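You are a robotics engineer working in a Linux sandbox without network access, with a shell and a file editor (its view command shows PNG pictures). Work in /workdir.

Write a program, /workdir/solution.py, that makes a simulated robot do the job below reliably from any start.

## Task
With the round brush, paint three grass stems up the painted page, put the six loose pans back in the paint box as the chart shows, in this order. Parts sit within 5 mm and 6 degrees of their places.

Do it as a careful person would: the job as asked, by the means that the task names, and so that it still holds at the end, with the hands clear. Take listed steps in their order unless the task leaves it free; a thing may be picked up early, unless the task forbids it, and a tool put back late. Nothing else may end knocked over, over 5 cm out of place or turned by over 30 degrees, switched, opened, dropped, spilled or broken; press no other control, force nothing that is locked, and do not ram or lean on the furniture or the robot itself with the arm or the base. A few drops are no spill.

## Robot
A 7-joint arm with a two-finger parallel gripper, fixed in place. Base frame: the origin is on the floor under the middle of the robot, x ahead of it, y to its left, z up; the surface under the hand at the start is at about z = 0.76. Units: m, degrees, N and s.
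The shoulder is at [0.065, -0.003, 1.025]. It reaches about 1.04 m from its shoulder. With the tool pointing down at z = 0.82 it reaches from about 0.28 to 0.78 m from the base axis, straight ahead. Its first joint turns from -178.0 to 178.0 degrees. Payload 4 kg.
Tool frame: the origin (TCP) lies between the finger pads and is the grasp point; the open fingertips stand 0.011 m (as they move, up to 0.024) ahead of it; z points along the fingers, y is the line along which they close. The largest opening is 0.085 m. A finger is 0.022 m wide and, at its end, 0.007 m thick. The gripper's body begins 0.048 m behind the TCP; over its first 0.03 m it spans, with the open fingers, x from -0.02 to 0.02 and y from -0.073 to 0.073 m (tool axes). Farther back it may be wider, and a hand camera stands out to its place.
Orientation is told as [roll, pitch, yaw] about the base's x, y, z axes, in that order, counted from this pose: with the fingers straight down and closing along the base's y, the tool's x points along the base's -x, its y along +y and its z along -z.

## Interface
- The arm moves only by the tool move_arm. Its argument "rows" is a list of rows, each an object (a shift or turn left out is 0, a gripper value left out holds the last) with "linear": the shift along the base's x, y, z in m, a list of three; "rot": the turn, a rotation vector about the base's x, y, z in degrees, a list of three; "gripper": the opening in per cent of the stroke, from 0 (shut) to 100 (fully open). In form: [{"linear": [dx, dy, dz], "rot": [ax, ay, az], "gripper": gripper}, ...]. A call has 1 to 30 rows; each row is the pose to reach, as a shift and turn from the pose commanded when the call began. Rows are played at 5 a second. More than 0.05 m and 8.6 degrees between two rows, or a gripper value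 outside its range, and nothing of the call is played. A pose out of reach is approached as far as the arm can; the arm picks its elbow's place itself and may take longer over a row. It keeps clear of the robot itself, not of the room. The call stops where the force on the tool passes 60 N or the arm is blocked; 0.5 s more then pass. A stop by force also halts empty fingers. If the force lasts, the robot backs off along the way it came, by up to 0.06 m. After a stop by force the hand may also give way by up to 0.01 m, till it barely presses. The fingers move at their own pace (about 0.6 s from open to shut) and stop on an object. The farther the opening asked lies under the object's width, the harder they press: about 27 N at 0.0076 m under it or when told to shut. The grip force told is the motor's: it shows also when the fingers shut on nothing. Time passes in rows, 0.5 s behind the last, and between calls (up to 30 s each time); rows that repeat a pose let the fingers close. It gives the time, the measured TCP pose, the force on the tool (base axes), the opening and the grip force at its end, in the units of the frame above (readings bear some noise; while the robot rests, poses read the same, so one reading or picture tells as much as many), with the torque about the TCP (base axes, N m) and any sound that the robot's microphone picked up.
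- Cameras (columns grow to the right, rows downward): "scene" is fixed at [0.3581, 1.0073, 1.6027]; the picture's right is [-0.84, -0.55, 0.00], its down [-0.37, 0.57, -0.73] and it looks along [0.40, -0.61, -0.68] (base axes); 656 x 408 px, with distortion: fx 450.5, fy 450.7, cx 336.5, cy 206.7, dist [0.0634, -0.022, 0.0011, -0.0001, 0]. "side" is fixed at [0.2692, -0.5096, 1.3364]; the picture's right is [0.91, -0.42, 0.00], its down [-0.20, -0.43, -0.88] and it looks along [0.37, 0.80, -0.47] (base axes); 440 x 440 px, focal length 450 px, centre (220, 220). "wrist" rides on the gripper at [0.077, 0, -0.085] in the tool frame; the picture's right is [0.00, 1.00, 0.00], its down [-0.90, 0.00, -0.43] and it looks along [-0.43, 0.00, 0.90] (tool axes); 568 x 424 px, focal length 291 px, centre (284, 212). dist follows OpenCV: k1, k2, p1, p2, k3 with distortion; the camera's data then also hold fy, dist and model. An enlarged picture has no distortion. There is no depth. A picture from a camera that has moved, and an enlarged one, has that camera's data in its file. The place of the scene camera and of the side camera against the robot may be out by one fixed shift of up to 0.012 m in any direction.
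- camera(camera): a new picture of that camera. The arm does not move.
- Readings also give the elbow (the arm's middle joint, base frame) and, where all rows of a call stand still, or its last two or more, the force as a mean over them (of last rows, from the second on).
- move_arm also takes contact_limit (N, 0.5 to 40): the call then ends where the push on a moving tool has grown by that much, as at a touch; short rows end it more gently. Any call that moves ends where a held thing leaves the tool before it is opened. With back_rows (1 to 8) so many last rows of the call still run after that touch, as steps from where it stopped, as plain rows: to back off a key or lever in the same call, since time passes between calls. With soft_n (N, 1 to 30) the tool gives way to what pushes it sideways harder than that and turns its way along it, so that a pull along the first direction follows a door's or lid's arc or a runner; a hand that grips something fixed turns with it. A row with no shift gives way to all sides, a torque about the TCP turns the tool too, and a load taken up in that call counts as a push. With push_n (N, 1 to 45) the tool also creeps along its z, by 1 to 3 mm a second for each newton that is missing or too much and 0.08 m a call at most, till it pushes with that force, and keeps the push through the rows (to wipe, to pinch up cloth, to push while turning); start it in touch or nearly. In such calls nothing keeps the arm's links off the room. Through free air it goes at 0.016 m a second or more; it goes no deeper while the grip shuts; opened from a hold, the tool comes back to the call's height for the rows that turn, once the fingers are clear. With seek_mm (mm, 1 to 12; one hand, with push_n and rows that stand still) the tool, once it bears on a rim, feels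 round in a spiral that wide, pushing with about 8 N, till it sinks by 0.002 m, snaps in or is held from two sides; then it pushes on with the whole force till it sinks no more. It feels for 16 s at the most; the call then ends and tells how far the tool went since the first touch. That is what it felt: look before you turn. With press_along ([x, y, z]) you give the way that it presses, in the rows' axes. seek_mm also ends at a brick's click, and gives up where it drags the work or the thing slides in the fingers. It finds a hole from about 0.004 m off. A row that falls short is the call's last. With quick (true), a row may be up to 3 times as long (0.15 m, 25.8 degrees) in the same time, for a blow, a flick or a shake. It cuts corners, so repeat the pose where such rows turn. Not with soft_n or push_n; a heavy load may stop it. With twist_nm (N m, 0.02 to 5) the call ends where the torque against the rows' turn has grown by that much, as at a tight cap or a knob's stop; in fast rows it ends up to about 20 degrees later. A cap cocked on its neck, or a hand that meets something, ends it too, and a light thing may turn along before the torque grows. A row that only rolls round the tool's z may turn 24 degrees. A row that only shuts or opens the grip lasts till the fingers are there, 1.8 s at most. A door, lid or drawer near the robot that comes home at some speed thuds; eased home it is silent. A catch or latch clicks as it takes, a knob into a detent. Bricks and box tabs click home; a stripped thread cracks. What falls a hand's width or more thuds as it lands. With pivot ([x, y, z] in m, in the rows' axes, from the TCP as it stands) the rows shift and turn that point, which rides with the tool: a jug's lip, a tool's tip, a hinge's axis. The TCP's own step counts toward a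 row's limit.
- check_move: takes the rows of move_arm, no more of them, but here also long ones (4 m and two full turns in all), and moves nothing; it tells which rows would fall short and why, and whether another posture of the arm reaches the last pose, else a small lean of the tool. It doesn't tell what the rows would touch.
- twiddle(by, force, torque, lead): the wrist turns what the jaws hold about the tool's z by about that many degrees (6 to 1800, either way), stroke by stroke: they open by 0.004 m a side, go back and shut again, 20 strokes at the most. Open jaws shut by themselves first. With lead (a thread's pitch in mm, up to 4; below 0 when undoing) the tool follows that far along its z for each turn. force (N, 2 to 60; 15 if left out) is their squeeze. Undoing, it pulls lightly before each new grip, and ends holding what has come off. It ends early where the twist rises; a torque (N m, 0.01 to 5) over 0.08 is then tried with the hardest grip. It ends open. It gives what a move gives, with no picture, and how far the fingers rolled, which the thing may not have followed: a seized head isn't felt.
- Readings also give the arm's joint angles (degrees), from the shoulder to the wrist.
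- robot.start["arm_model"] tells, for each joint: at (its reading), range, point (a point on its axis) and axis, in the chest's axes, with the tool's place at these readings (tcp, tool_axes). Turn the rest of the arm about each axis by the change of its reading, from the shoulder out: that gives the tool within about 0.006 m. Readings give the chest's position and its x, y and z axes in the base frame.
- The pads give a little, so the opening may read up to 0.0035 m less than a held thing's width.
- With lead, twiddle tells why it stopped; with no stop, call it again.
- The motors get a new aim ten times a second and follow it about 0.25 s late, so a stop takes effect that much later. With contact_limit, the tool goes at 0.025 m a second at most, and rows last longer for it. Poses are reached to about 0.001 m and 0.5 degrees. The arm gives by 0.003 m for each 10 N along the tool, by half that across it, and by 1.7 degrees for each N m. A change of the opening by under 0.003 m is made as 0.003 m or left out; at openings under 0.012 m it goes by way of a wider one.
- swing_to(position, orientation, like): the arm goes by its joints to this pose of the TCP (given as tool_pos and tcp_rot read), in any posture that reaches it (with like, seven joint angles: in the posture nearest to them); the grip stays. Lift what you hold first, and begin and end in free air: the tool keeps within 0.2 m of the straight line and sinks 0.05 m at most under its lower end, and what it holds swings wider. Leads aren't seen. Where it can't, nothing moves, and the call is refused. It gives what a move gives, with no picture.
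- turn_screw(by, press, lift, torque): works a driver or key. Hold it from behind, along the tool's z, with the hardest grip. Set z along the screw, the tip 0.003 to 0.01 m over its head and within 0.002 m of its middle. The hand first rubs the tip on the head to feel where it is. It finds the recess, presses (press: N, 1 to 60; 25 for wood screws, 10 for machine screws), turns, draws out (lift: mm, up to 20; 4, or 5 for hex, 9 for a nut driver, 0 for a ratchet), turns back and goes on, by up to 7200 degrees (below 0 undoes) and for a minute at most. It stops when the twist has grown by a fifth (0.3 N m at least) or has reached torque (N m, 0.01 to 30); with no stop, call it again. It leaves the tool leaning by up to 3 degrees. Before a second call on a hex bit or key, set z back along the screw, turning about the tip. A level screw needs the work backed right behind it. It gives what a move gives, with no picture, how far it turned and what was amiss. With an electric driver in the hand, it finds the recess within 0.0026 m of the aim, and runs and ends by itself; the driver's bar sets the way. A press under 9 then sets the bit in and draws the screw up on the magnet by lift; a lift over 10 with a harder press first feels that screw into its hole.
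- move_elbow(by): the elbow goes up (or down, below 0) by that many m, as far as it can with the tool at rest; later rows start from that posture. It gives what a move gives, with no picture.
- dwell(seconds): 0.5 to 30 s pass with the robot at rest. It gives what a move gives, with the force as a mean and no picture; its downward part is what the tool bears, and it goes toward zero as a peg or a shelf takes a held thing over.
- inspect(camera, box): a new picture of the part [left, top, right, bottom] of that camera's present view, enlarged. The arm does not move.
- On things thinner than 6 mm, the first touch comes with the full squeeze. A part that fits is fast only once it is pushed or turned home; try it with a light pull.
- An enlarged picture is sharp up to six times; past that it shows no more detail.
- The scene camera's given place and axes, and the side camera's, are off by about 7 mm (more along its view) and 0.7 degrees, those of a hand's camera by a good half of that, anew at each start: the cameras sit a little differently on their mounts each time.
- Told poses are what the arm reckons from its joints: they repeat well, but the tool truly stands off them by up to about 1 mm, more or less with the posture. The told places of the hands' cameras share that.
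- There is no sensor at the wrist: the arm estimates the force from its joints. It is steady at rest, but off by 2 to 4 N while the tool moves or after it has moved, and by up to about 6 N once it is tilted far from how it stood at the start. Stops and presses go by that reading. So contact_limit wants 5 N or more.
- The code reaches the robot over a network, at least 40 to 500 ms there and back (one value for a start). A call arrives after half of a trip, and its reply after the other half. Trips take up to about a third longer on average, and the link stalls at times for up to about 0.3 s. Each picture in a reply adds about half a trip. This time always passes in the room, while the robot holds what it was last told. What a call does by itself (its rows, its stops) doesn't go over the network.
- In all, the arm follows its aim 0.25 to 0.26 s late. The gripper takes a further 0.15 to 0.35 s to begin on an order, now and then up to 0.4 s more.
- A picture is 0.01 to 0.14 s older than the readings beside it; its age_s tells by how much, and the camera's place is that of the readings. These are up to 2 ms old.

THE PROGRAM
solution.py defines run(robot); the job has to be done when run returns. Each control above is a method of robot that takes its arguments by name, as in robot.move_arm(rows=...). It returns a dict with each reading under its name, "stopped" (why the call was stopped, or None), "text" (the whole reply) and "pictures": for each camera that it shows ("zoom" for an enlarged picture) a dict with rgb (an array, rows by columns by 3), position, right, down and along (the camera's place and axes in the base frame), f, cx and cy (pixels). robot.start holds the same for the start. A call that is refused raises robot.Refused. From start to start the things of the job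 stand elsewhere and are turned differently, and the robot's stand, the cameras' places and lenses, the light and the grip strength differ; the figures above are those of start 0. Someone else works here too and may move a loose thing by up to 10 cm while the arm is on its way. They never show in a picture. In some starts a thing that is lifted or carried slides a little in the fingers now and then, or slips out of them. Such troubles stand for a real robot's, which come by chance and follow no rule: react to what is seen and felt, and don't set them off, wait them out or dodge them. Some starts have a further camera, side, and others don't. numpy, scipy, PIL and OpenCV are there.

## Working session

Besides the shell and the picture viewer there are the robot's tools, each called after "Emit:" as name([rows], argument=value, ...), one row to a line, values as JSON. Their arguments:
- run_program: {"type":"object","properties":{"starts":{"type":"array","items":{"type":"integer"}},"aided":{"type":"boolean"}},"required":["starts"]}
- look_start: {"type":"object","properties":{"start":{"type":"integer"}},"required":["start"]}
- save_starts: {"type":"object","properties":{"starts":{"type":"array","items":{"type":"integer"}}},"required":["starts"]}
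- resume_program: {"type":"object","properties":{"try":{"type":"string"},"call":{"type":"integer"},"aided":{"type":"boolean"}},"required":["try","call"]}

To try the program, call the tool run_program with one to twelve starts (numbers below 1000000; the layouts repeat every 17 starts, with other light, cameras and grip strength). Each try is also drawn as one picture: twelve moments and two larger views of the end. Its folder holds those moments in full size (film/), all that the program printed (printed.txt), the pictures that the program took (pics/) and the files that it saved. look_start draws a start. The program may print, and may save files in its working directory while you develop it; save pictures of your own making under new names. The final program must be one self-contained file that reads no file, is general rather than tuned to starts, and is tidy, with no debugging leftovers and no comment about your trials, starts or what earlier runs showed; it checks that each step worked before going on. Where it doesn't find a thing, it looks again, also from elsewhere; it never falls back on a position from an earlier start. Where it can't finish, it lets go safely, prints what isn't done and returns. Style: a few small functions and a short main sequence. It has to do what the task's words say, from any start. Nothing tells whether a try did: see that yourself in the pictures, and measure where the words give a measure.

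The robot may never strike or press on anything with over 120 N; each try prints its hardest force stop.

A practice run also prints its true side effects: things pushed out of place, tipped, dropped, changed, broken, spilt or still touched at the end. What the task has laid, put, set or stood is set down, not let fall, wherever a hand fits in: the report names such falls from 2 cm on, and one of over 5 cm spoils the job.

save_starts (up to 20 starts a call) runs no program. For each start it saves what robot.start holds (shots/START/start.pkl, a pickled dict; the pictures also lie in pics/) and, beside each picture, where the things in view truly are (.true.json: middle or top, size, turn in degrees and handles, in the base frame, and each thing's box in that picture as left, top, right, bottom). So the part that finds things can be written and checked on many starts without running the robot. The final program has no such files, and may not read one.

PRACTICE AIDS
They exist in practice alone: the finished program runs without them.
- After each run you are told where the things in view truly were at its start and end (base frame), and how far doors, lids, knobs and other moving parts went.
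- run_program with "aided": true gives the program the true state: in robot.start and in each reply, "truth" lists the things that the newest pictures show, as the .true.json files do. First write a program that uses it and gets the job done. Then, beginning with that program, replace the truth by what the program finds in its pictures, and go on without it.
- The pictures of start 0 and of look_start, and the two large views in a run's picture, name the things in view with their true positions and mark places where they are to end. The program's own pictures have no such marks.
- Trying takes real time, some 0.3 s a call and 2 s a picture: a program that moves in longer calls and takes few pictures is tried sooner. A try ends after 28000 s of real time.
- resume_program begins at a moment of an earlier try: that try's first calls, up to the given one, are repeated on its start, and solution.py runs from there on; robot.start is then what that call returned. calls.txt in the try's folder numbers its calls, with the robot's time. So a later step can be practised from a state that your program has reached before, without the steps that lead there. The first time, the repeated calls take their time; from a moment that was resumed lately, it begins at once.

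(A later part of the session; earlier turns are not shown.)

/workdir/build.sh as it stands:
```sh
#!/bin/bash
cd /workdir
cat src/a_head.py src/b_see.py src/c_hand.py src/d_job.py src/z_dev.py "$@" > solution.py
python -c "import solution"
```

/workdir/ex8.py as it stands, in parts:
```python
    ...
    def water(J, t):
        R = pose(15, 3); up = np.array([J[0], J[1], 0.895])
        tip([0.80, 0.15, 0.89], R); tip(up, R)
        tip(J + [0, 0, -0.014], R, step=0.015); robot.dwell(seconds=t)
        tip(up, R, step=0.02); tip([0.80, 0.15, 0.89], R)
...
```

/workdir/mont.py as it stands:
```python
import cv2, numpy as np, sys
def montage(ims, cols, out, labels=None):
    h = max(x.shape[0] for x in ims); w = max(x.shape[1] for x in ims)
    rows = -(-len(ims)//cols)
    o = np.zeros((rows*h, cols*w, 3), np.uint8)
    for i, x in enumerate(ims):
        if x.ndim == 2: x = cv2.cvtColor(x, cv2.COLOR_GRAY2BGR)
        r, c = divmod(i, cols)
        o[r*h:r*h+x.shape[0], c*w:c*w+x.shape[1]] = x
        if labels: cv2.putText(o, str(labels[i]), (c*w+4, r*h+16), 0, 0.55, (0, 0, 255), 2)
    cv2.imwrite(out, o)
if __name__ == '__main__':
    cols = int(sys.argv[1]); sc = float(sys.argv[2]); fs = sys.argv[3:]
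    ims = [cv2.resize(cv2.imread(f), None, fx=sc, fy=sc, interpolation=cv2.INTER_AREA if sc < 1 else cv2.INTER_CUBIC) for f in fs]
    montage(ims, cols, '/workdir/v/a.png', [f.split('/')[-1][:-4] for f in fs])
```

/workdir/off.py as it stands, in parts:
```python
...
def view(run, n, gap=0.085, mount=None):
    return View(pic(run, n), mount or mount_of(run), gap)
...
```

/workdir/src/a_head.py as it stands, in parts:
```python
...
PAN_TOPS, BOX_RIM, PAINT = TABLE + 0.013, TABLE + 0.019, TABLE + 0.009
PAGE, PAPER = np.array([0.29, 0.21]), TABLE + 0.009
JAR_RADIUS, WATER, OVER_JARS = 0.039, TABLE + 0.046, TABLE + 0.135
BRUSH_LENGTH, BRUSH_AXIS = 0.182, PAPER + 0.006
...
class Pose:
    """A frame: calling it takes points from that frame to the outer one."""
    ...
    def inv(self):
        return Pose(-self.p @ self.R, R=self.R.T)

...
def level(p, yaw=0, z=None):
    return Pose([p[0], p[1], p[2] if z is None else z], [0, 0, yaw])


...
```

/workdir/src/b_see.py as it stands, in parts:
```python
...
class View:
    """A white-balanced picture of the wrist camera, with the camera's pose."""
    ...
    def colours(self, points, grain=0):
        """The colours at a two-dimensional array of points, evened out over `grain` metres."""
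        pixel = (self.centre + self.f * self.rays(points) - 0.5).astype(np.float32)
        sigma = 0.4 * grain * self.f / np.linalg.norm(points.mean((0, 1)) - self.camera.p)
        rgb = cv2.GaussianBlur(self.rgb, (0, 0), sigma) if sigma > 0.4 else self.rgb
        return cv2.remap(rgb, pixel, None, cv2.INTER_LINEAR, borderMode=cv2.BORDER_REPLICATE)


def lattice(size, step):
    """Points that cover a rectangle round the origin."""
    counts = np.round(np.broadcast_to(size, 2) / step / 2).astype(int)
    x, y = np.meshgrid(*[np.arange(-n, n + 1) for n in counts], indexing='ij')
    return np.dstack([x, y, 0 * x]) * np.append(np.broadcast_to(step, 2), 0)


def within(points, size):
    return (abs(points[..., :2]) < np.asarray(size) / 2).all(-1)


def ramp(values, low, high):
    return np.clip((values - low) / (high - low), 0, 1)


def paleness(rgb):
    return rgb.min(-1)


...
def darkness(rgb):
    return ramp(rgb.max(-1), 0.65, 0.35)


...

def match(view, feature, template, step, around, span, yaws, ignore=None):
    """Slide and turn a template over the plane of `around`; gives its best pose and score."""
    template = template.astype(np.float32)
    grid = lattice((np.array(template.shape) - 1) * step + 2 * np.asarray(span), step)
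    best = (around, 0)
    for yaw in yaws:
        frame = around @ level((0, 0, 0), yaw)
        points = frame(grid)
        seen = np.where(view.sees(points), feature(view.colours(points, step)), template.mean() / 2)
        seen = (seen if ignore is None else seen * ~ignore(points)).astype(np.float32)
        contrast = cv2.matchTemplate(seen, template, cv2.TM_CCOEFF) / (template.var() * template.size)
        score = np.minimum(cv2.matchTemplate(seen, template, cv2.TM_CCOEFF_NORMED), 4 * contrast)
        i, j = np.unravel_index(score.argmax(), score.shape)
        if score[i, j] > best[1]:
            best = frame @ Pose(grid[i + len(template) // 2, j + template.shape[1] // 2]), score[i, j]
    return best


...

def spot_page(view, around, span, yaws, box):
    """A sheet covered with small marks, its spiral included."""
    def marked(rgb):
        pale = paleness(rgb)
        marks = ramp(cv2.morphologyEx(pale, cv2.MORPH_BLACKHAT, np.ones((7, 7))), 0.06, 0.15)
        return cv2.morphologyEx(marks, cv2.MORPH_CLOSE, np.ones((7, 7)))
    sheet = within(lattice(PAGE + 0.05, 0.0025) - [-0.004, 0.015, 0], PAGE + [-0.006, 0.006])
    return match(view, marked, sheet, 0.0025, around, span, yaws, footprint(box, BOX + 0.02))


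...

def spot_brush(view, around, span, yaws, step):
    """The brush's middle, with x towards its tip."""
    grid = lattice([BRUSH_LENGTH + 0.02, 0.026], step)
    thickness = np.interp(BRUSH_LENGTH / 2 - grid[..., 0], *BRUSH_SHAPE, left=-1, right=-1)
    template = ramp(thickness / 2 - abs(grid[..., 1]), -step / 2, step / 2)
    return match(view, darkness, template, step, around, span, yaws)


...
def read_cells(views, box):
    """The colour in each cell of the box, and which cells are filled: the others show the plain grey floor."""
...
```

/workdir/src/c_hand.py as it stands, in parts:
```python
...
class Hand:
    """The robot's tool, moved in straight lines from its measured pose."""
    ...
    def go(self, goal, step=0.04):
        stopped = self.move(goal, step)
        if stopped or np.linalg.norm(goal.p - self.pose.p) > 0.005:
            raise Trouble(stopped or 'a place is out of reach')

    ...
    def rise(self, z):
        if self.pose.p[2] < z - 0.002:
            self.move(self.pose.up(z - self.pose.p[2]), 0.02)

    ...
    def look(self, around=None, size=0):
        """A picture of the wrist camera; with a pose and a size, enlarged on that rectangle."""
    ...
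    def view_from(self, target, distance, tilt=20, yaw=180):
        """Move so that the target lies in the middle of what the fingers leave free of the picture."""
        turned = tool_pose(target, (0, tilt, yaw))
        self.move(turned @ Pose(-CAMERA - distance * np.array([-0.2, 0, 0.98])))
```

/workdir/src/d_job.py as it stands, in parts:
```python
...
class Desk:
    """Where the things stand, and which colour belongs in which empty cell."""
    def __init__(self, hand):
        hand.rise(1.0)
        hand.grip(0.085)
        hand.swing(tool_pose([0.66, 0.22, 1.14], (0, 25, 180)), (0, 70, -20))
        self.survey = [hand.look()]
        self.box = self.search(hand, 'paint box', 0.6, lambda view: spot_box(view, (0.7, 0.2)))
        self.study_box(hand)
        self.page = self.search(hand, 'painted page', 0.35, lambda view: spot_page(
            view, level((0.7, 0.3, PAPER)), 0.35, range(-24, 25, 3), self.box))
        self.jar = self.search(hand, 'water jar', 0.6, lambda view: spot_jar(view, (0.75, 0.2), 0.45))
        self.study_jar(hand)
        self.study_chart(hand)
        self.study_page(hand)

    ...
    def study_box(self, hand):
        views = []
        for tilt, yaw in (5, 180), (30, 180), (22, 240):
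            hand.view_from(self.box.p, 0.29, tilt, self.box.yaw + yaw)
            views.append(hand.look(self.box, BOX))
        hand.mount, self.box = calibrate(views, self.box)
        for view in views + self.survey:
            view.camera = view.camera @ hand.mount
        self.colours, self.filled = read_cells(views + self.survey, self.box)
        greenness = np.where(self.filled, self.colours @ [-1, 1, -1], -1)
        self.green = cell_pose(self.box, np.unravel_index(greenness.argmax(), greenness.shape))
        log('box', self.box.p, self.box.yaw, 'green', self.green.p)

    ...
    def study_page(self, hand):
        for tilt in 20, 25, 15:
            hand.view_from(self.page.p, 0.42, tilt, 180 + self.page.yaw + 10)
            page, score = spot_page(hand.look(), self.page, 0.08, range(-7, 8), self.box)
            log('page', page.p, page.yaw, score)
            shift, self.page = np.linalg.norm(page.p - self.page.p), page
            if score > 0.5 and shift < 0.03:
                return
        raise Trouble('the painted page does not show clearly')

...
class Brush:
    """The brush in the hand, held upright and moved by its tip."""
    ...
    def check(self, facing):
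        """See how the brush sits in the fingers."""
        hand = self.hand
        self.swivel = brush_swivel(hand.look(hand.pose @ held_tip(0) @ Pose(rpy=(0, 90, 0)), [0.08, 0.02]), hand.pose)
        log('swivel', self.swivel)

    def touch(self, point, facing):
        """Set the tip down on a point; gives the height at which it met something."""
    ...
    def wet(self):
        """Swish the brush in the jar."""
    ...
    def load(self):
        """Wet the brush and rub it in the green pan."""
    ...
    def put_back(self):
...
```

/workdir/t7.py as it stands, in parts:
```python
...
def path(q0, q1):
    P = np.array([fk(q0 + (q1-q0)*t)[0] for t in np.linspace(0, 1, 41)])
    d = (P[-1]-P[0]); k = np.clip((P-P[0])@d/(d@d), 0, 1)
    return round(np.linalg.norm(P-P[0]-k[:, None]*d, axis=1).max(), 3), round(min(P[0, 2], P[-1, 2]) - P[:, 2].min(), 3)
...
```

```bash
cd /workdir && cat > src/z_dev.py <<'E'


np.set_printoptions(precision=4, suppress=True, linewidth=200)
def log(*a):
    with open('log.txt', 'a') as f:
        print(*[round(float(x), 3) if isinstance(x, (float, np.floating)) else x for x in a], file=f)

_play = Hand.play
def play(self, rows, **o):
    r = _play(self, rows, **o)
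    L = self.state
    log('  ~', L['t'], L['tool_pos'], L['tcp_rot'], 'F', L['force'], 'gap', L['finger_gap'], 'q', [round(q) for q in L['joint angles']], (r or '')[:60].replace('the force on the tool changed', 'TOUCH'), 'SHORT' if 'reach' in L['text'] else '', L.get('sound') or '')
    return r
Hand.play = play
E
for s in 0 1 2 3 4 5 6 8 9 10 11; do echo "== $s"; grep -v '^  ~' runs/016_start$s/printed.txt | grep -E '^(box|swivel|touch|stem)' | cut -c1-80 | tr '\n' ';' | sed 's/box.*green//; s/touch/t/g; s/swivel/s/g'; echo;  grep -v '^  ~' runs/016_start$s/printed.txt | grep -E '^(cell|     1)' | cut -c1-40 | tr -s ' '| tr '\n' ';' | cut -c1-200; echo; done
```

```text
== 0
 [0.7578 0.1999 0.773 ];s 0.75;t -0.001;t -0.001;stem 1.0;s 2.5;t -0.002;t -0.002;stem 1.0;s 6.0;t -0.002;t -0.002;stem 1.0;s 7.5;s 7.25;
cell 1 0; 1 -1 [ 2. -44.8] -5.5 0.93;cell 2 0; 1 -1 [ 2.6 -44.7] -5.5 1.0;cell 2 2; 1 1 [ 2.8 44.6] -5.5 1.0; 1 -1 [ 1.2 -45.1] -5.8 1.0;

== 1
 [0.7339 0.1459 0.773 ];s 1.5;t -0.0;t 0.0;stem 1.0;s 3.0;t -0.0;t -0.0;stem 1.0;s 4.75;t -0.001;t 0.0;stem 1.0;s 5.5;s 6.0;
cell 1 0; 1 -1 [ 0.9 -44.7] -5.1 0.93;cell 2 0; 1 -1 [ -0.5 -45. ] -5.0 0.22;cell 2 2; 1 1 [-0.3 43.5] -5.1 0.46; 1 -1 [ 0.3 -46.6] -5.9 1.0;

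== 2
 [0.6832 0.2464 0.773 ];s 5.75;t -0.002;t -0.009;stem 0.44;s -13.75;

== 3
 [0.7345 0.1479 0.773 ];s -1.75;t -0.004;t -0.004;stem 1.0;s 0.0;t -0.004;t -0.004;stem 1.0;s 4.0;t -0.005;t -0.004;stem 1.0;s 8.25;s 7.0;
cell 1 0; 1 -1 [ 0.3 -44.9] -5.7 0.93;cell 2 0; 1 -1 [ -1.5 -44.1] -6.2 1.0;cell 2 2; 1 1 [-0.6 45.4] -6.4 1.0; 1 -1 [ 0.9 -45.1] -5.8 1.0;cell 3 2; 1 1 [-0.3 46.7] -6.2 1.0; 1 -1 [ 0.7 -44.5] -5.9 1.

== 4
 [0.7346 0.196  0.773 ];s 0.5;t -0.002;t -0.001;stem 0.888;s 4.0;t 0.0;t 0.002;stem 0.936;s 5.75;t 0.003;t 0.003;stem 0.928;s 7.25;s 6.75;
cell 1 0; 1 -1 [ 2.8 -44.6] -5.4 0.93;cell 2 0; 1 -1 [ 1.8 -43.5] -5.2 1.0;cell 2 2; 1 1 [ 1.5 43.6] -3.7 1.0; 1 -1 [ 1.5 -41.6] -5.3 1.0;

== 5
 [0.7836 0.2456 0.773 ];s -0.5;t -0.003;t -0.003;stem 1.0;s 4.5;t -0.003;t -0.003;stem 1.0;s 5.5;t -0.003;t -0.002;stem 1.0;s 8.0;s 7.75;
cell 1 0; 1 -1 [ 3.9 -45.7] -4.9 0.96;cell 2 0; 1 -1 [ -0.5 -47.3] -4.7 0.68;

== 6
 [0.7334 0.0957 0.773 ];s 0.75;t -0.001;t -0.0;stem 1.0;s 1.75;t -0.001;t -0.0;stem 1.0;s 3.0;t -0.001;t -0.001;stem 1.0;s 4.25;s 3.75;
cell 1 0; 1 -1 [ 2.6 -44.8] -6.1 0.93;cell 2 0; 1 -1 [ 2.7 -44.7] -5.8 0.18;cell 2 2; 1 1 [ 3.3 43.3] -5.9 0.43; 1 -1 [ 1.5 -44.8] -6.0 1.0;

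== 8
 [0.6845 0.1461 0.773 ];s 1.5;t -0.0;t 0.0;stem 1.0;s 2.75;t -0.0;t 0.0;stem 1.0;s 3.5;t -0.0;t 0.0;stem 1.0;s 4.5;s 3.75;
cell 1 0; 1 -1 [ 0.7 -45.2] -5.3 0.93;cell 2 0; 1 -1 [ -0.5 -45.6] -4.8 1.0;cell 2 2; 1 1 [ 0.1 43. ] -4.8 1.0; 1 -1 [ 1.4 -46.1] -5.7 1.0;

== 9
 [0.6835 0.1983 0.773 ];s 1.0;t -0.002;t -0.001;stem 1.0;s 2.25;t -0.002;t -0.002;stem 1.0;s 5.25;t -0.003;t -0.003;stem 1.0;s 5.0;s 4.5;
cell 1 0; 1 -1 [ 1.6 -46.3] -5.4 0.93;cell 2 0; 1 -1 [ 1.8 -45.9] -5.4 0.13;cell 2 2; 1 1 [ 1.9 45. ] -5.4 0.45; 1 -1 [ 0.5 -46. ] -5.4 1.0;

== 10
 [0.7836 0.0965 0.773 ];s 2.0;t -0.001;t -0.001;stem 1.0;s 1.25;t -0.001;t -0.001;stem 1.0;s 1.5;t -0.001;t -0.001;stem 1.0;s 2.5;s 2.75;
cell 1 0; 1 -1 [ 1.2 -44.4] -5.4 0.93;cell 2 0; 1 -1 [ 1.6 -45. ] -5.3 1.0;cell 2 2; 1 1 [ 1.8 44.4] -5.4 1.0; 1 -1 [ 1.2 -44.4] -5.6 1.0;cell 3 2; 1 1 [ 0.5 47.1] -5.2 1.0; 1 -1 [ 1.3 -43.7] -5.7 1.0

== 11
 [0.7843 0.2485 0.773 ];s -1.5;t -0.004;t -0.004;stem 1.0;s 1.0;t -0.004;t -0.004;stem 1.0;s 0.75;t -0.004;t -0.004;stem 1.0;s 4.0;s 3.5;
cell 1 0; 1 -1 [ 0.5 -45.2] -5.7 0.93;cell 2 0; 1 -1 [ 0.9 -44.3] -6.2 1.0;cell 2 2; 1 1 [ 1.2 44.9] -6.3 1.0; 1 -1 [ 0.8 -44.6] -5.6 1.0;cell 3 2; 1 1 [ 0.4 46.9] -5.5 0.96; 1 -1 [ 0.7 -43.9] -5.6 1.
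```

```bash
cd /workdir && ls runs/016_start2/pics/*zoom.png | tail -6; P=runs/016_start2/pics; F=$(ls $P/*zoom.png | tail -4); python mont.py 3 0.7 $F runs/016_start7/pics/00[3-6]_wrist.png $(ls runs/016_start3/pics/*zoom.png | tail -1); grep -n -B3 -A12 '^touch' runs/016_start2/printed.txt | head -24 | cut -c1-140
```

```text
runs/016_start2/pics/012_zoom.png
runs/016_start2/pics/023_zoom.png
runs/016_start2/pics/041_zoom.png
runs/016_start2/pics/061_zoom.png
runs/016_start2/pics/073_zoom.png
runs/016_start2/pics/077_zoom.png
40-  ~ 79.4 [0.6585, 0.2399, 0.888] [0.0, 78.9, -164.9] F [4.4, -1.2, 2.9] gap 0.0116 q [32, 56, 7, 125, -12, -78, -6]  
41-  ~ 80.7 [0.6583, 0.2398, 0.856] [0.1, 78.9, -164.8] F [4.6, -0.6, 4.1] gap 0.0116 q [32, 61, 6, 123, -13, -82, -6]  
42-  ~ 87.5 [0.6592, 0.2404, 0.8458] [0.1, 79.0, -164.8] F [5.0, -1.2, 6.0] gap 0.0116 q [32, 63, 6, 123, -13, -83, -7] stopped in row 30: t
43:touch -0.002
44-  ~ 93.1 [0.6591, 0.2376, 0.846] [-0.2, 78.5, -165.3] F [4.1, -2.3, 5.8] gap 0.0116 q [32, 62, 6, 123, -13, -82, -7]  
45-  ~ 98.6 [0.6592, 0.2377, 0.8459] [-0.3, 78.5, -165.4] F [3.4, -2.2, 6.7] gap 0.0116 q [32, 62, 6, 123, -13, -82, -7]  
46-  ~ 99.9 [0.6582, 0.2398, 0.8946] [-0.8, 78.3, -165.7] F [5.2, -0.4, 1.0] gap 0.0116 q [32, 54, 6, 125, -12, -76, -5]  
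47-  ~ 102.2 [0.5543, 0.2178, 0.8987] [0.6, 79.0, -109.3] F [5.6, -1.8, 3.2] gap 0.0116 q [8, 57, 26, 116, 75, -97, -14]  
48-  ~ 104.0 [0.5829, 0.3686, 0.8876] [-0.3, 78.7, -105.5] F [4.6, -1.6, 1.7] gap 0.0116 q [22, 59, 19, 105, 63, -85, -23]  
49-  ~ 105.2 [0.5821, 0.368, 0.856] [0.2, 78.7, -105.1] F [4.6, -1.8, 3.4] gap 0.0116 q [21, 63, 18, 104, 62, -86, -20]  
50-  ~ 111.9 [0.5816, 0.368, 0.8418] [0.0, 78.6, -105.2] F [5.0, -0.2, 3.1] gap 0.0116 q [21, 65, 17, 104, 62, -86, -18]  
51-  ~ 115.3 [0.5824, 0.3682, 0.8384] [0.3, 79.2, -104.8] F [4.6, 0.1, 4.4] gap 0.0116 q [21, 66, 17, 103, 62, -87, -18] stopped in row 12: 
52:touch -0.009
53-  ~ 116.2 [0.5816, 0.3674, 0.8372] [0.5, 78.5, -104.7] F [5.4, -0.3, 3.3] gap 0.0116 q [21, 66, 17, 103, 62, -86, -18]  
54-  ~ 121.5 [0.7077, 0.4186, 0.8375] [0.1, 78.5, -104.8] F [3.6, -1.1, 3.2] gap 0.0116 q [21, 73, 17, 73, 64, -75, -39]  
55-  ~ 122.9 [0.7073, 0.4185, 0.8779] [0.0, 78.4, -105.0] F [4.5, -0.3, 0.8] gap 0.0116 q [22, 68, 18, 75, 65, -75, -42]  
56-  ~ 125.1 [0.5552, 0.2186, 0.8988] [-0.6, 78.9, -110.1] F [4.5, -0.7, 2.4] gap 0.0116 q [7, 57, 24, 116, 76, -96, -14]  
57-stem 0.44
58-  ~ 127.8 [0.6578, 0.2392, 0.9729] [1.0, 78.8, -164.0] F [3.9, -1.8, 2.6] gap 0.0116 q [45, 43, 24, 127, -9, -64, -14]  
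59-  ~ 129.3 [0.745, 0.1496, 0.974] [-1.3, 78.7, -166.4] F [4.4, -0.3, 1.8] gap 0.0116 q [28, 46, 25, 117, 10, -61, -21]  
60-swivel -13.75
61-  ~ 131.6 [0.8331, 0.0587, 0.9807] [0.2, 59.5, -164.9] F [3.1, 0.1, 1.7] gap 0.0116 q [-3, 41, -2, 89, 56, -15, -46]  
62-  ~ 133.9 [0.8325, 0.0593, 0.8781] [0.4, 59.0, -164.6] F [3.2, -1.7, 3.4] gap 0.0116 q [5, 51, 10, 92, 39, -29, -34]  
63-  ~ 137.8 [0.8323, 0.0588, 0.8783] [0.5, 59.0, -164.5] F [4.9, -3.0, 2.6] gap 0.0116 q [4, 51, 9, 92, 39, -28, -33]  
```

View /workdir/v/a.png

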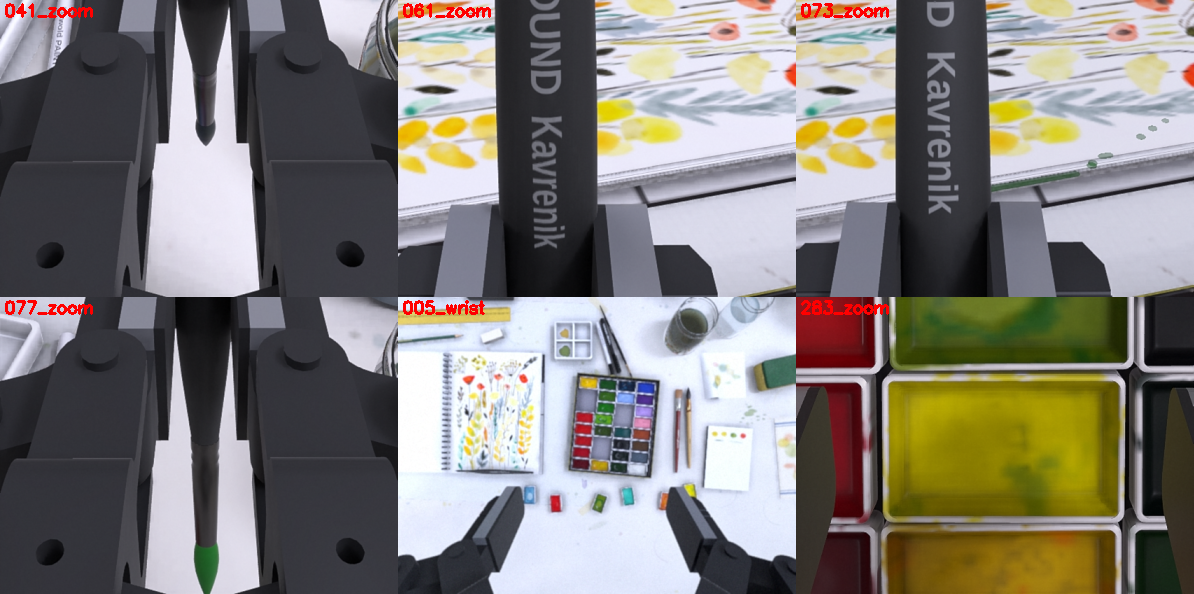

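```bash
cd /workdir && cat >> off.py <<'E'
def truth0(s, name):
    for cam in ('scene','side','wrist'):
        for f in glob.glob(f'shots/{s%17}/pics/000_{cam}.true.json'):
            for t in json.load(open(f))['things']:
                if t['name']==name: return t
def page_truth(s):
    t=truth0(s,'painted page'); a=-np.array(t['axis']); a=a*np.sign(a[0]); return level(t['centre'], np.degrees(np.arctan2(a[1],a[0])), PAPER)
E
python - <<'E'
from off import *
import mont
ims=[]
for s in range(12):
    r=f'016_start{s}'; T=page_truth(s)
    print(s,T.p[:2],round(T.yaw,1),[l.strip()[:60] for l in open(f'runs/{r}/printed.txt') if l.startswith(('page','painted'))][:3])
    v=view(r,5)
    im=v.colours(T(lattice([0.40,0.36],0.0012)))[::-1,::-1]
    ims.append(np.clip(im*230,0,255).astype(np.uint8)[:,:,::-1])
mont.montage(ims,4,'v/a.png',list(range(12)))
E
```

```text
0 [0.759 0.466] 2.3 ['painted page 0 [0.7603 0.4383 0.769 ] 3.0 0.639', 'page [0.7603 0.4658 0.769 ] -0.0 0.731']
1 [0.724 0.405] -1.7 ['painted page 0 [0.72  0.405 0.769] 0.0 0.584', 'page [0.725  0.4024 0.769 ] -1.0 0.687']
2 [0.659 0.5  ] -4.6 ['painted page 0 [0.6989 0.4993 0.769 ] 24.0 0.474', 'page [0.6747 0.4922 0.769 ] 22.0 0.564']
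3 [0.722 0.393] 0.6 ['painted page 0 [0.7225 0.395  0.769 ] 0.0 0.586', 'page [0.7201 0.3976 0.769 ] -2.0 0.694']
4 [0.715 0.461] -1.7 ['painted page 0 [0.7542 0.461  0.769 ] 24.0 0.567', 'page [0.7454 0.4626 0.769 ] 23.0 0.576']
5 [0.773 0.499] 0.6 ['painted page 0 [0.765  0.4975 0.769 ] 0.0 0.565', 'page [0.775  0.4978 0.769 ] 2.0 0.66']
6 [0.719 0.347] -0.6 ['painted page 0 [0.72   0.3475 0.769 ] 0.0 0.613', 'page [0.7175 0.345  0.769 ] -1.0 0.703']
7 [0.773 0.458] -1.1 ['painted page 0 [0.765  0.4275 0.769 ] 0.0 0.514']
8 [0.657 0.412] 3.4 ['painted page 0 [0.6678 0.3884 0.769 ] 3.0 0.543', 'page [0.6592 0.4105 0.769 ] 3.0 0.727']
9 [0.655 0.445] -2.3 ['painted page 0 [0.6637 0.4196 0.769 ] -3.0 0.483', 'page [0.6571 0.4448 0.769 ] -2.0 0.649']
10 [0.768 0.35 ] -2.9 ['painted page 0 [0.7677 0.349  0.769 ] -3.0 0.651', 'page [0.7677 0.349  0.769 ] -2.0 0.681']
11 [0.753 0.507] 2.3 ['painted page 0 [0.7508 0.4779 0.769 ] 3.0 0.557', 'page [0.7552 0.508  0.769 ] 1.0 0.687', 'page [0.7552 0.508  0.769 ] 2.0 0.708']
```

View /workdir/v/a.png

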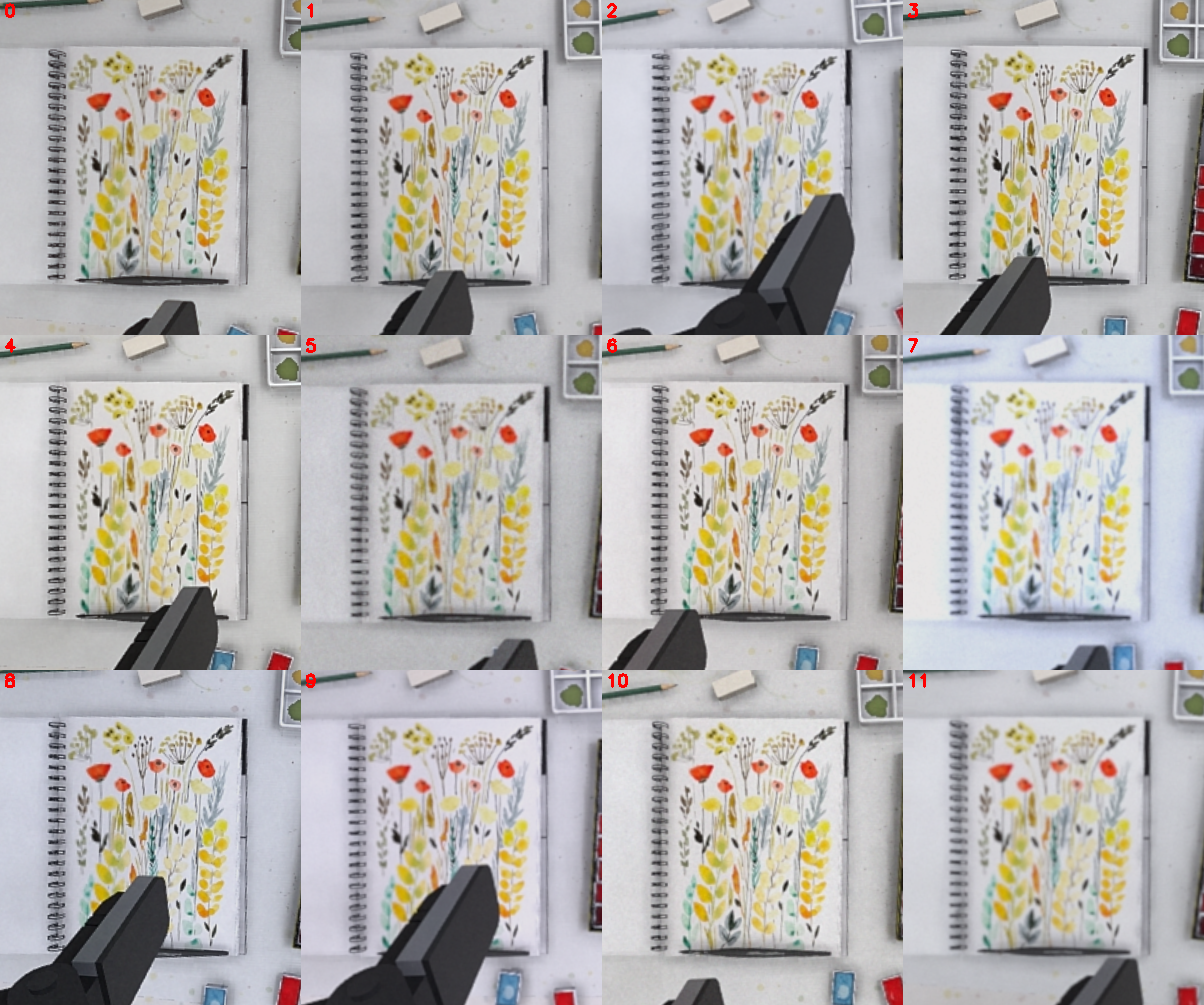

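```bash
cd /workdir && cat > t11.py <<'E'
from off import *
import os
for s in (0,1,3,4,6,10):
    r=f'016_start{s}'; T=page_truth(s); v=view(r,5)
    pts=lattice([0.34,0.30],0.0005); im=paleness(v.colours(T(pts)))
    band=im[:,int((0.15+0.105)/0.0005):int((0.15+0.120)/0.0005)].mean(1); x=pts[:,0,0]
    b=gaussian_filter1d(band,12)-band
    ps=np.arange(0.011,0.014,0.00002); F=np.array([(b*np.exp(2j*np.pi*x/p)).sum() for p in ps]); k=abs(F).argmax()
    amp=abs(((gaussian_filter1d(im,12,axis=0)-im)*np.exp(2j*np.pi*x/ps[k])[:,None]).sum(0)); y=pts[0,:,1]; on=y[amp>amp.max()/2]
    pk=x[1:-1][(b[1:-1]>b[:-2])&(b[1:-1]>b[2:])&(b[1:-1]>0.08)]
    print(s, round(ps[k],5), 'phase', round(np.angle(F[k])/2/np.pi*ps[k],4), 'y',on.min().round(4),on.max().round(4), pk.min().round(4), pk.max().round(4), len(pk))
def boxof(r):
    l=[l for l in open(f'runs/{r}/printed.txt') if l.startswith('box')][0]; x=[float(v) for v in re.findall(r'-?\d+\.\d*',l)]; return level(x[:3],x[3])
for s in range(12):
    r=f'016_start{s}'; box=boxof(r); v=view(r,5)
    jar=np.array([box.p[0]+0.215,box.p[1]-0.165,WATER]); c=np.median(v.colours(level(jar)(lattice(0.03,0.002))).reshape(-1,3),0)
    zs=sorted(int(os.path.basename(f)[:3]) for f in glob.glob(f'runs/{r}/pics/*zoom.png'))[:3]
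    import solution; solution.log=lambda *a:None
    cols,filled=read_cells([view(r,n) for n in zs]+[v],box)
    print(s,'jar',c.round(2),'greens',' '.join(str((cols[k,1]*100).astype(int)) for k in range(5)))
E
python t11.py
```

```text
0 0.01272 phase -0.004 y 0.102 0.1225 -0.133 0.1345 35
1 0.0127 phase 0.006 y 0.101 0.1205 -0.136 0.137 30
3 0.0127 phase -0.0033 y 0.105 0.124 -0.129 0.1405 36
4 0.01272 phase -0.0043 y 0.1015 0.122 -0.1345 0.1385 41
6 0.01272 phase -0.0042 y 0.102 0.121 -0.134 0.1395 33
10 0.01272 phase -0.0057 y 0.102 0.1205 -0.1325 0.134 28
0 jar [0.2  0.19 0.14] greens [ 4 18  5] [13 24  4] [ 6 29  4] [29 51  4] [12 16  5]
1 jar [0.24 0.23 0.18] greens [ 4 18  5] [16 29  6] [ 6 31  4] [28 51  4] [13 18  7]
2 jar [0.24 0.24 0.19] greens [ 6 19  8] [15 28  7] [ 6 32  5] [29 52  5] [13 20  7]
3 jar [0.23 0.23 0.18] greens [ 4 18  5] [14 27  5] [ 6 30  5] [27 49  4] [13 19  6]
4 jar [0.23 0.22 0.16] greens [ 3 18  4] [16 30  5] [ 6 32  3] [28 52  2] [14 19  6]
5 jar [0.22 0.21 0.16] greens [ 5 20  7] [16 30  6] [ 6 32  5] [30 55  4] [14 20  7]
6 jar [0.19 0.18 0.14] greens [ 5 19  6] [15 28  5] [ 5 29  4] [28 50  4] [13 19  6]
7 jar [0.23 0.23 0.21] greens [ 7 22 10] [17 34  8] [ 7 35  7] [32 60  7] [16 24  9]
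8 jar [0.24 0.25 0.21] greens [ 4 18  6] [13 26  5] [ 5 30  5] [28 51  5] [11 16  6]
9 jar [0.26 0.26 0.22] greens [ 5 20  7] [14 27  8] [ 8 37  7] [32 57  7] [15 21  9]
10 jar [0.26 0.25 0.21] greens [ 5 18  5] [15 28  5] [ 7 34  4] [29 53  4] [14 20  7]
11 jar [0.22 0.22 0.17] greens [ 7 22  9] [17 33  7] [ 7 37  6] [31 58  5] [15 22  9]
```

```bash
cd /workdir && python - <<'E'
import cv2,glob,mont
ims=[]
for s in (0,7,5):
    fs=sorted(glob.glob(f'runs/016_start{s}/pics/*zoom.png'))
    ims.append(cv2.imread(fs[0]))
a=cv2.imread('runs/016_start0/pics/017_wrist.png'); ims.append(a)
mont.montage(ims,2,'v/a.png')
E
```

```text
(no output)
```

View /workdir/v/a.png

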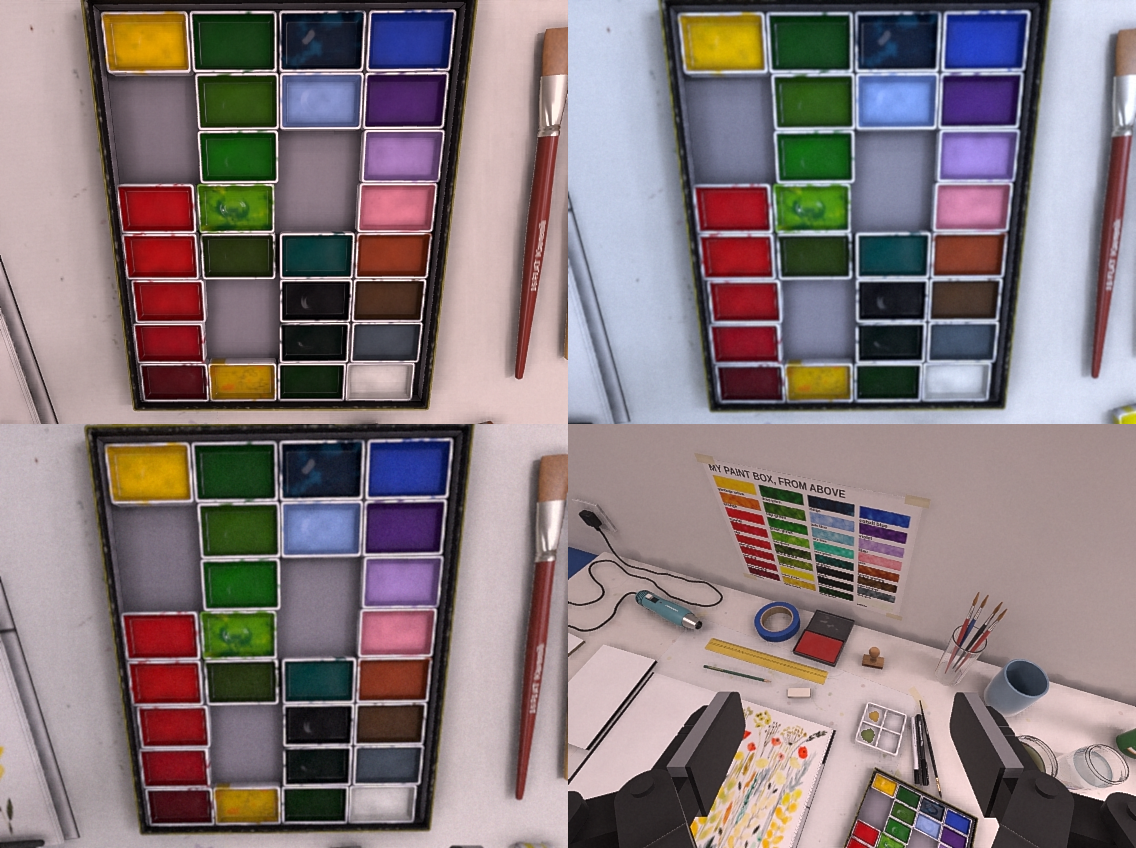

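```bash
cd /workdir && python - <<'E'
s=open('src/b_see.py').read()
a=s.index('def spot_page'); b=s.index('def spot_brush')
s=s[:a]+'''def spot_page(view, around, span, yaws):
    """The page to the right of a spiral binding, found by the spiral's even row of loops."""
    def loops(rgb):
        return ramp(cv2.morphologyEx(rgb.max(-1), cv2.MORPH_BLACKHAT, np.ones((7, 1))), 0.02, 0.2)
    grid = lattice([PAGE[0] + 0.03, 0.04], 0.002)
    spiral = within(grid, SPIRAL) * (1 - np.cos(2 * np.pi * grid[..., 0] / LOOP_PITCH)) / 2
    beside = Pose([0, (PAGE[1] + SPIRAL[1]) / 2 - 0.003, 0])
    pose, score = match(view, loops, spiral, 0.002, around @ beside, span, yaws)
    return pose @ beside.inv(), score


def spot_jar(view, around, span):
    """The murky, brownish disc of the water."""
    def murk(rgb):
        return darkness(rgb) * ramp(np.ptp(rgb, axis=-1), 0.14, 0.09) * ramp(rgb[..., 1] - rgb[..., 2], -0.02, 0.01)
    disc = np.linalg.norm(lattice(3 * JAR_RADIUS, 0.003), axis=-1) < JAR_RADIUS
    return match(view, murk, disc, 0.003, level(around, z=WATER), span, [0])


'''+s[b:]
s=s.replace(''', yaws, ignore=None):''',''', yaws):''').replace('''template.mean() / 2)
        seen = (seen if ignore is None else seen * ~ignore(points)).astype(np.float32)''','''template.mean() / 2).astype(np.float32)''')
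open('src/b_see.py','w').write(s)
s=open('src/a_head.py').read()
s=s.replace('JAR_RADIUS, WATER,','SPIRAL, LOOP_PITCH = np.array([0.279, 0.02]), 0.0127\nJAR_RADIUS, WATER,')
open('src/a_head.py','w').write(s)
s=open('src/d_job.py').read()
s=s.replace('''0.35, lambda view: spot_page(
            view, level((0.7, 0.3, PAPER)), 0.35, range(-24, 25, 3), self.box))''','''0.5, lambda view: spot_page(
            view, level((0.7, 0.3, PAPER)), 0.35, range(-24, 25, 2)))''').replace('range(-7, 8), self.box)','np.arange(-3, 3.1, 0.5))').replace('[-1, 1, -1]','[-2, 1, -1]')
open('src/d_job.py','w').write(s)
E
./build.sh; cat > t12.py <<'E'
from off import *
import time, pickle
def test(s, v, tag):
    T=page_truth(s); t0=time.time()
    p,sc=spot_page(v, level((0.7, 0.3, PAPER)), 0.35, range(-24, 25, 2)); t1=time.time()
    j,sj=spot_jar(v,(0.75,0.2),0.45)
    print(s,tag,'page',((p.p-T.p)[:2]*1000).round(),round(p.yaw-T.yaw,1),round(float(sc),2),'jar',j.p[:2],round(float(sj),2),round(t1-t0,1))
for s in range(12): test(s,view(f'016_start{s}',5),'')
for s in (13,14,16):
    D=pickle.load(open(f'runs/011_start{s}/out.pkl','rb')); test(s,View(D['survey'],Pose(),0.085),'nocal')
E
python t12.py
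```

```text
0  page [15.  1.] -0.3 0.72 jar [0.948 0.02 ] 0.82 0.9
1  page [-0. -2.] -0.3 0.71 jar [ 0.9   -0.028] 0.86 1.0
2  page [13. -2.] 0.6 0.63 jar [0.852 0.068] 0.87 0.9
3  page [2. 3.] -0.6 0.7 jar [ 0.897 -0.025] 0.85 0.9
4  page [15. -2.] -0.3 0.69 jar [0.897 0.02 ] 0.87 1.0
5  page [ 2. -0.] 1.4 0.77 jar [0.948 0.068] 0.86 1.0
6  page [ 3. -1.] 0.6 0.72 jar [ 0.894 -0.073] 0.76 1.0
7  page [1. 1.] -0.9 0.8 jar [0.951 0.017] 0.72 1.2
8  page [15.  0.] 0.6 0.58 jar [ 0.849 -0.028] 0.86 1.3
9  page [12.  0.] 0.3 0.61 jar [0.855 0.017] 0.85 1.1
10  page [-2. -1.] -1.1 0.78 jar [ 0.945 -0.073] 0.84 1.1
11  page [14.  3.] -0.3 0.76 jar [0.948 0.071] 0.88 1.0
13 nocal page [24.  2.] -1.1 0.57 jar [ 0.849 -0.025] 0.89 1.0
14 nocal page [-1. -1.] 1.7 0.65 jar [0.897 0.119] 0.88 0.9
16 nocal page [15.  6.] 0.6 0.67 jar [0.954 0.017] 0.83 0.9
```

```bash
cd /workdir && cat > ex12.py <<'E'


def run(robot):
    hand = Hand(robot)
    desk = Desk(hand)
    brush = Brush(hand, desk)
    green = desk.green
    def tr():
        t = robot.camera(camera='wrist')['truth']
        return [(x['name'][:5], x['centre'][:2], x['yaw']) for x in t if x['name'][:5] in ('grass', 'lime ', 'sap g')]
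    V = [(0.001, 0.004, 2, 0.0), (0.002, 0.004, 2, 0.001), (0.0, 0.0, 2, -0.001), (0.001, 0.002, 2, 0.002), (0.001, 0.004, 1, 0.0)]
    for k, (up, amp, reps, press) in enumerate(V):
        brush.wet(); brush.wet() if k else None
        brush.go([*green.p[:2], OVER_JARS], 15); log(tr())
        brush.touch(np.array([*green.p[:2], PAINT]), 15)
        hand.play([{'linear': [0, 0, up]}])
        for _ in range(reps):
            hand.play([{'linear': list(green.R[:, 1] * amp * np.sin(k * np.pi / 4))} for k in range(1, 25)])
        hand.rise(hand.pose.p[2] + 0.05)
        brush.go([*green.p[:2], OVER_JARS], 15); log(tr()); brush.check(15)
        across = -0.07 + 0.035 * k
        foot, head = desk.page([[0.028 - PAGE[0] / 2, across, 0], [0.028 + 0.17 - PAGE[0] / 2, across, 0]])
        brush.go(foot + [0, -0.05, 0.06], 75)
        lift = brush.touch(foot, 75) - PAPER + press
        brush.go(foot + [0, 0, lift], 75)
        brush.go(head + [0, 0, lift], 75, 0.006)
        hand.rise(hand.pose.p[2] + 0.04)
        brush.go(foot + [-0.08, -0.13, 0.05], 70)
    brush.put_back()
    hand.view_from(desk.page.p, 0.35, 20, 190)
    hand.look(desk.page, [0.3, 0.22])
E
./build.sh ex12.py
```

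```text
(no output)
```

Emit:
run_program(starts=[1], aided=true)

```text
start 1: the program crashed; ended at 107 s after 53 calls; force stops 0; side effects: pan orange is still touched; picture: runs/017_start1/film.png
truly, at the start (base frame, m): round brush middle [0.586, 0.405, 0.775], turned 88.0 degrees; painted page middle [0.724, 0.405, 0.769], turned to -0.0 degrees (shut 0.0, open 180.0); orange paint pan middle [0.513, 0.004, 0.765], turned 15.0 degrees; scarlet paint pan middle [0.508, 0.23, 0.765], turned -4.0 degrees; olive green paint pan middle [0.501, 0.179, 0.765], turned -7.0 degrees; lemon yellow paint pan middle [0.519, -0.045, 0.765], turned -1.0 degrees; sky blue paint pan middle [0.522, 0.322, 0.765], turned 10.0 degrees; mint green paint pan middle [0.514, 0.081, 0.765], turned -14.0 degrees; white paint pan middle [0.59, 0.072, 0.768], turned -95.0 degrees; blue grey paint pan middle [0.617, 0.067, 0.768], turned -95.0 degrees; forest green paint pan middle [0.594, 0.116, 0.768], turned -95.0 degrees; pine green paint pan middle [0.621, 0.112, 0.768], turned -95.0 degrees; raw umber paint pan middle [0.644, 0.065, 0.768], turned -95.0 degrees; ochre yellow paint pan middle [0.598, 0.161, 0.768], turned -95.0 degrees; black paint pan middle [0.648, 0.11, 0.768], turned -95.0 degrees; burnt sienna paint pan middle [0.671, 0.062, 0.768], turned -95.0 degrees
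truly, at the end (base frame, m): round brush middle [0.599, 0.326, 0.894], turned 75.0 degrees; painted page middle [0.724, 0.405, 0.769], turned to -0.0 degrees (shut 0.0, open 180.0); orange paint pan middle [0.513, 0.004, 0.765], turned 15.0 degrees; scarlet paint pan middle [0.508, 0.23, 0.765], turned -4.0 degrees; olive green paint pan middle [0.501, 0.179, 0.765], turned -7.0 degrees; lemon yellow paint pan middle [0.519, -0.045, 0.765], turned -1.0 degrees; sky blue paint pan middle [0.522, 0.322, 0.765], turned 10.0 degrees; mint green paint pan middle [0.514, 0.081, 0.765], turned -14.0 degrees; crimson paint pan middle [0.602, 0.205, 0.768], turned -95.0 degrees; vermilion paint pan middle [0.684, 0.199, 0.768], turned -95.0 degrees; ochre yellow paint pan middle [0.598, 0.161, 0.768], turned -95.0 degrees; sketchbook middle [0.724, 0.41, 0.769], turned -92.0 degrees; red paint pan middle [0.711, 0.196, 0.768], turned -95.0 degrees; moss green paint pan middle [0.68, 0.153, 0.768], turned -95.0 degrees; lime green paint pan middle [0.707, 0.151, 0.768], turned -95.0 degrees; pine green paint pan middle [0.621, 0.112, 0.768], turned -95.0 degrees
truly, parts that move: painted page turns from 0 (shut) to 180 (open) degrees: -0 at the start, -0 to -0 on the way, -0 at the end; sketchbook cover turns from 0 (shut) to 180 (open) degrees: 180 at the start, 180 to 180 on the way, 180 at the end; water mister trigger turns from 0 (shut) to 20 (open) degrees: -0 at the start, -0 to -0 on the way, -0 at the end
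Traceback (most recent call last):
  File "solution.py", line 841, in run
    lift = brush.touch(foot, 75) - PAPER + press
           ~~~~~~~~~~~^^^^^^^^^^
  File "solution.py", line 589, in touch
    self.go(point + [0, 0, 0.008], facing, 0.02)
    ~~~~~~~^^^^^^^^^^^^^^^^^^^^^^^^^^^^^^^^^^^^^
  File "solution.py", line 578, in go
    self.hand.go(self.tool(tip, facing), step)
    ~~~~~~~~~~~~^^^^^^^^^^^^^^^^^^^^^^^^^^^^^^
  File "solution.py", line 381, in go
    raise Trouble(stopped or 'a place is out of reach')
<run_path>.Trouble: stopped in row 2: the arm was blocked (hand on something outside); the commanded pose is now the measured one
```

```bash
cd /workdir && grep -v '^  ~' runs/017_start1/log.txt | tail -38 | cut -c1-170; python mont.py 1 1.8 $(ls runs/017_start1/pics/*zoom.png | tail -1)
```

```text
paint box 0 [0.6921 0.1244 0.773 ] -6.0 0.756
mount [-1.53 -0.35  2.36  0.13 -0.05  0.17 -1.52  2.73  0.66] 75 [0.2057 0.8765 0.    ]
floor [0.04 0.05 0.08 0.09 0.09 0.1  0.33 0.37 0.38] [(2, 2), (3, 2), (1, 0), (5, 1), (2, 0), (6, 1), (7, 3), (2, 3), (6, 3)]
box [0.6908 0.1273 0.773 ] -5.341 green [0.7335 0.1459 0.773 ]
painted page 0 [0.7357 0.4027 0.769 ] -2.0 0.699
water jar 0 [ 0.9   -0.028  0.806] 0.0 0.862
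jar [ 0.906 -0.037  0.806] 0.852
chart 0.98
page [0.7217 0.4032 0.769 ] -2.0 0.772
brush [0.5847 0.406  0.775 ] 88.0 0.945
   [(array([0.5854, 0.406 , 0.775 ]), np.float64(88.0), np.float32(0.88140243)), (array([0.5845, 0.399 , 0.775 ]), np.float64(-92.00000000000001), np.float32(0.82971865))
brush again [0.5854 0.4046 0.775 ] 88.0 0.89
swivel 1.75
[('lime ', [0.707, 0.151], -95.0), ('grass', [0.734, 0.146], -95.0), ('sap g', [0.761, 0.143], -95.0)]
touch -0.001
[('lime ', [0.707, 0.151], -95.0), ('grass', [0.734, 0.148], -95.0), ('sap g', [0.761, 0.143], -95.0)]
swivel 30.0
```

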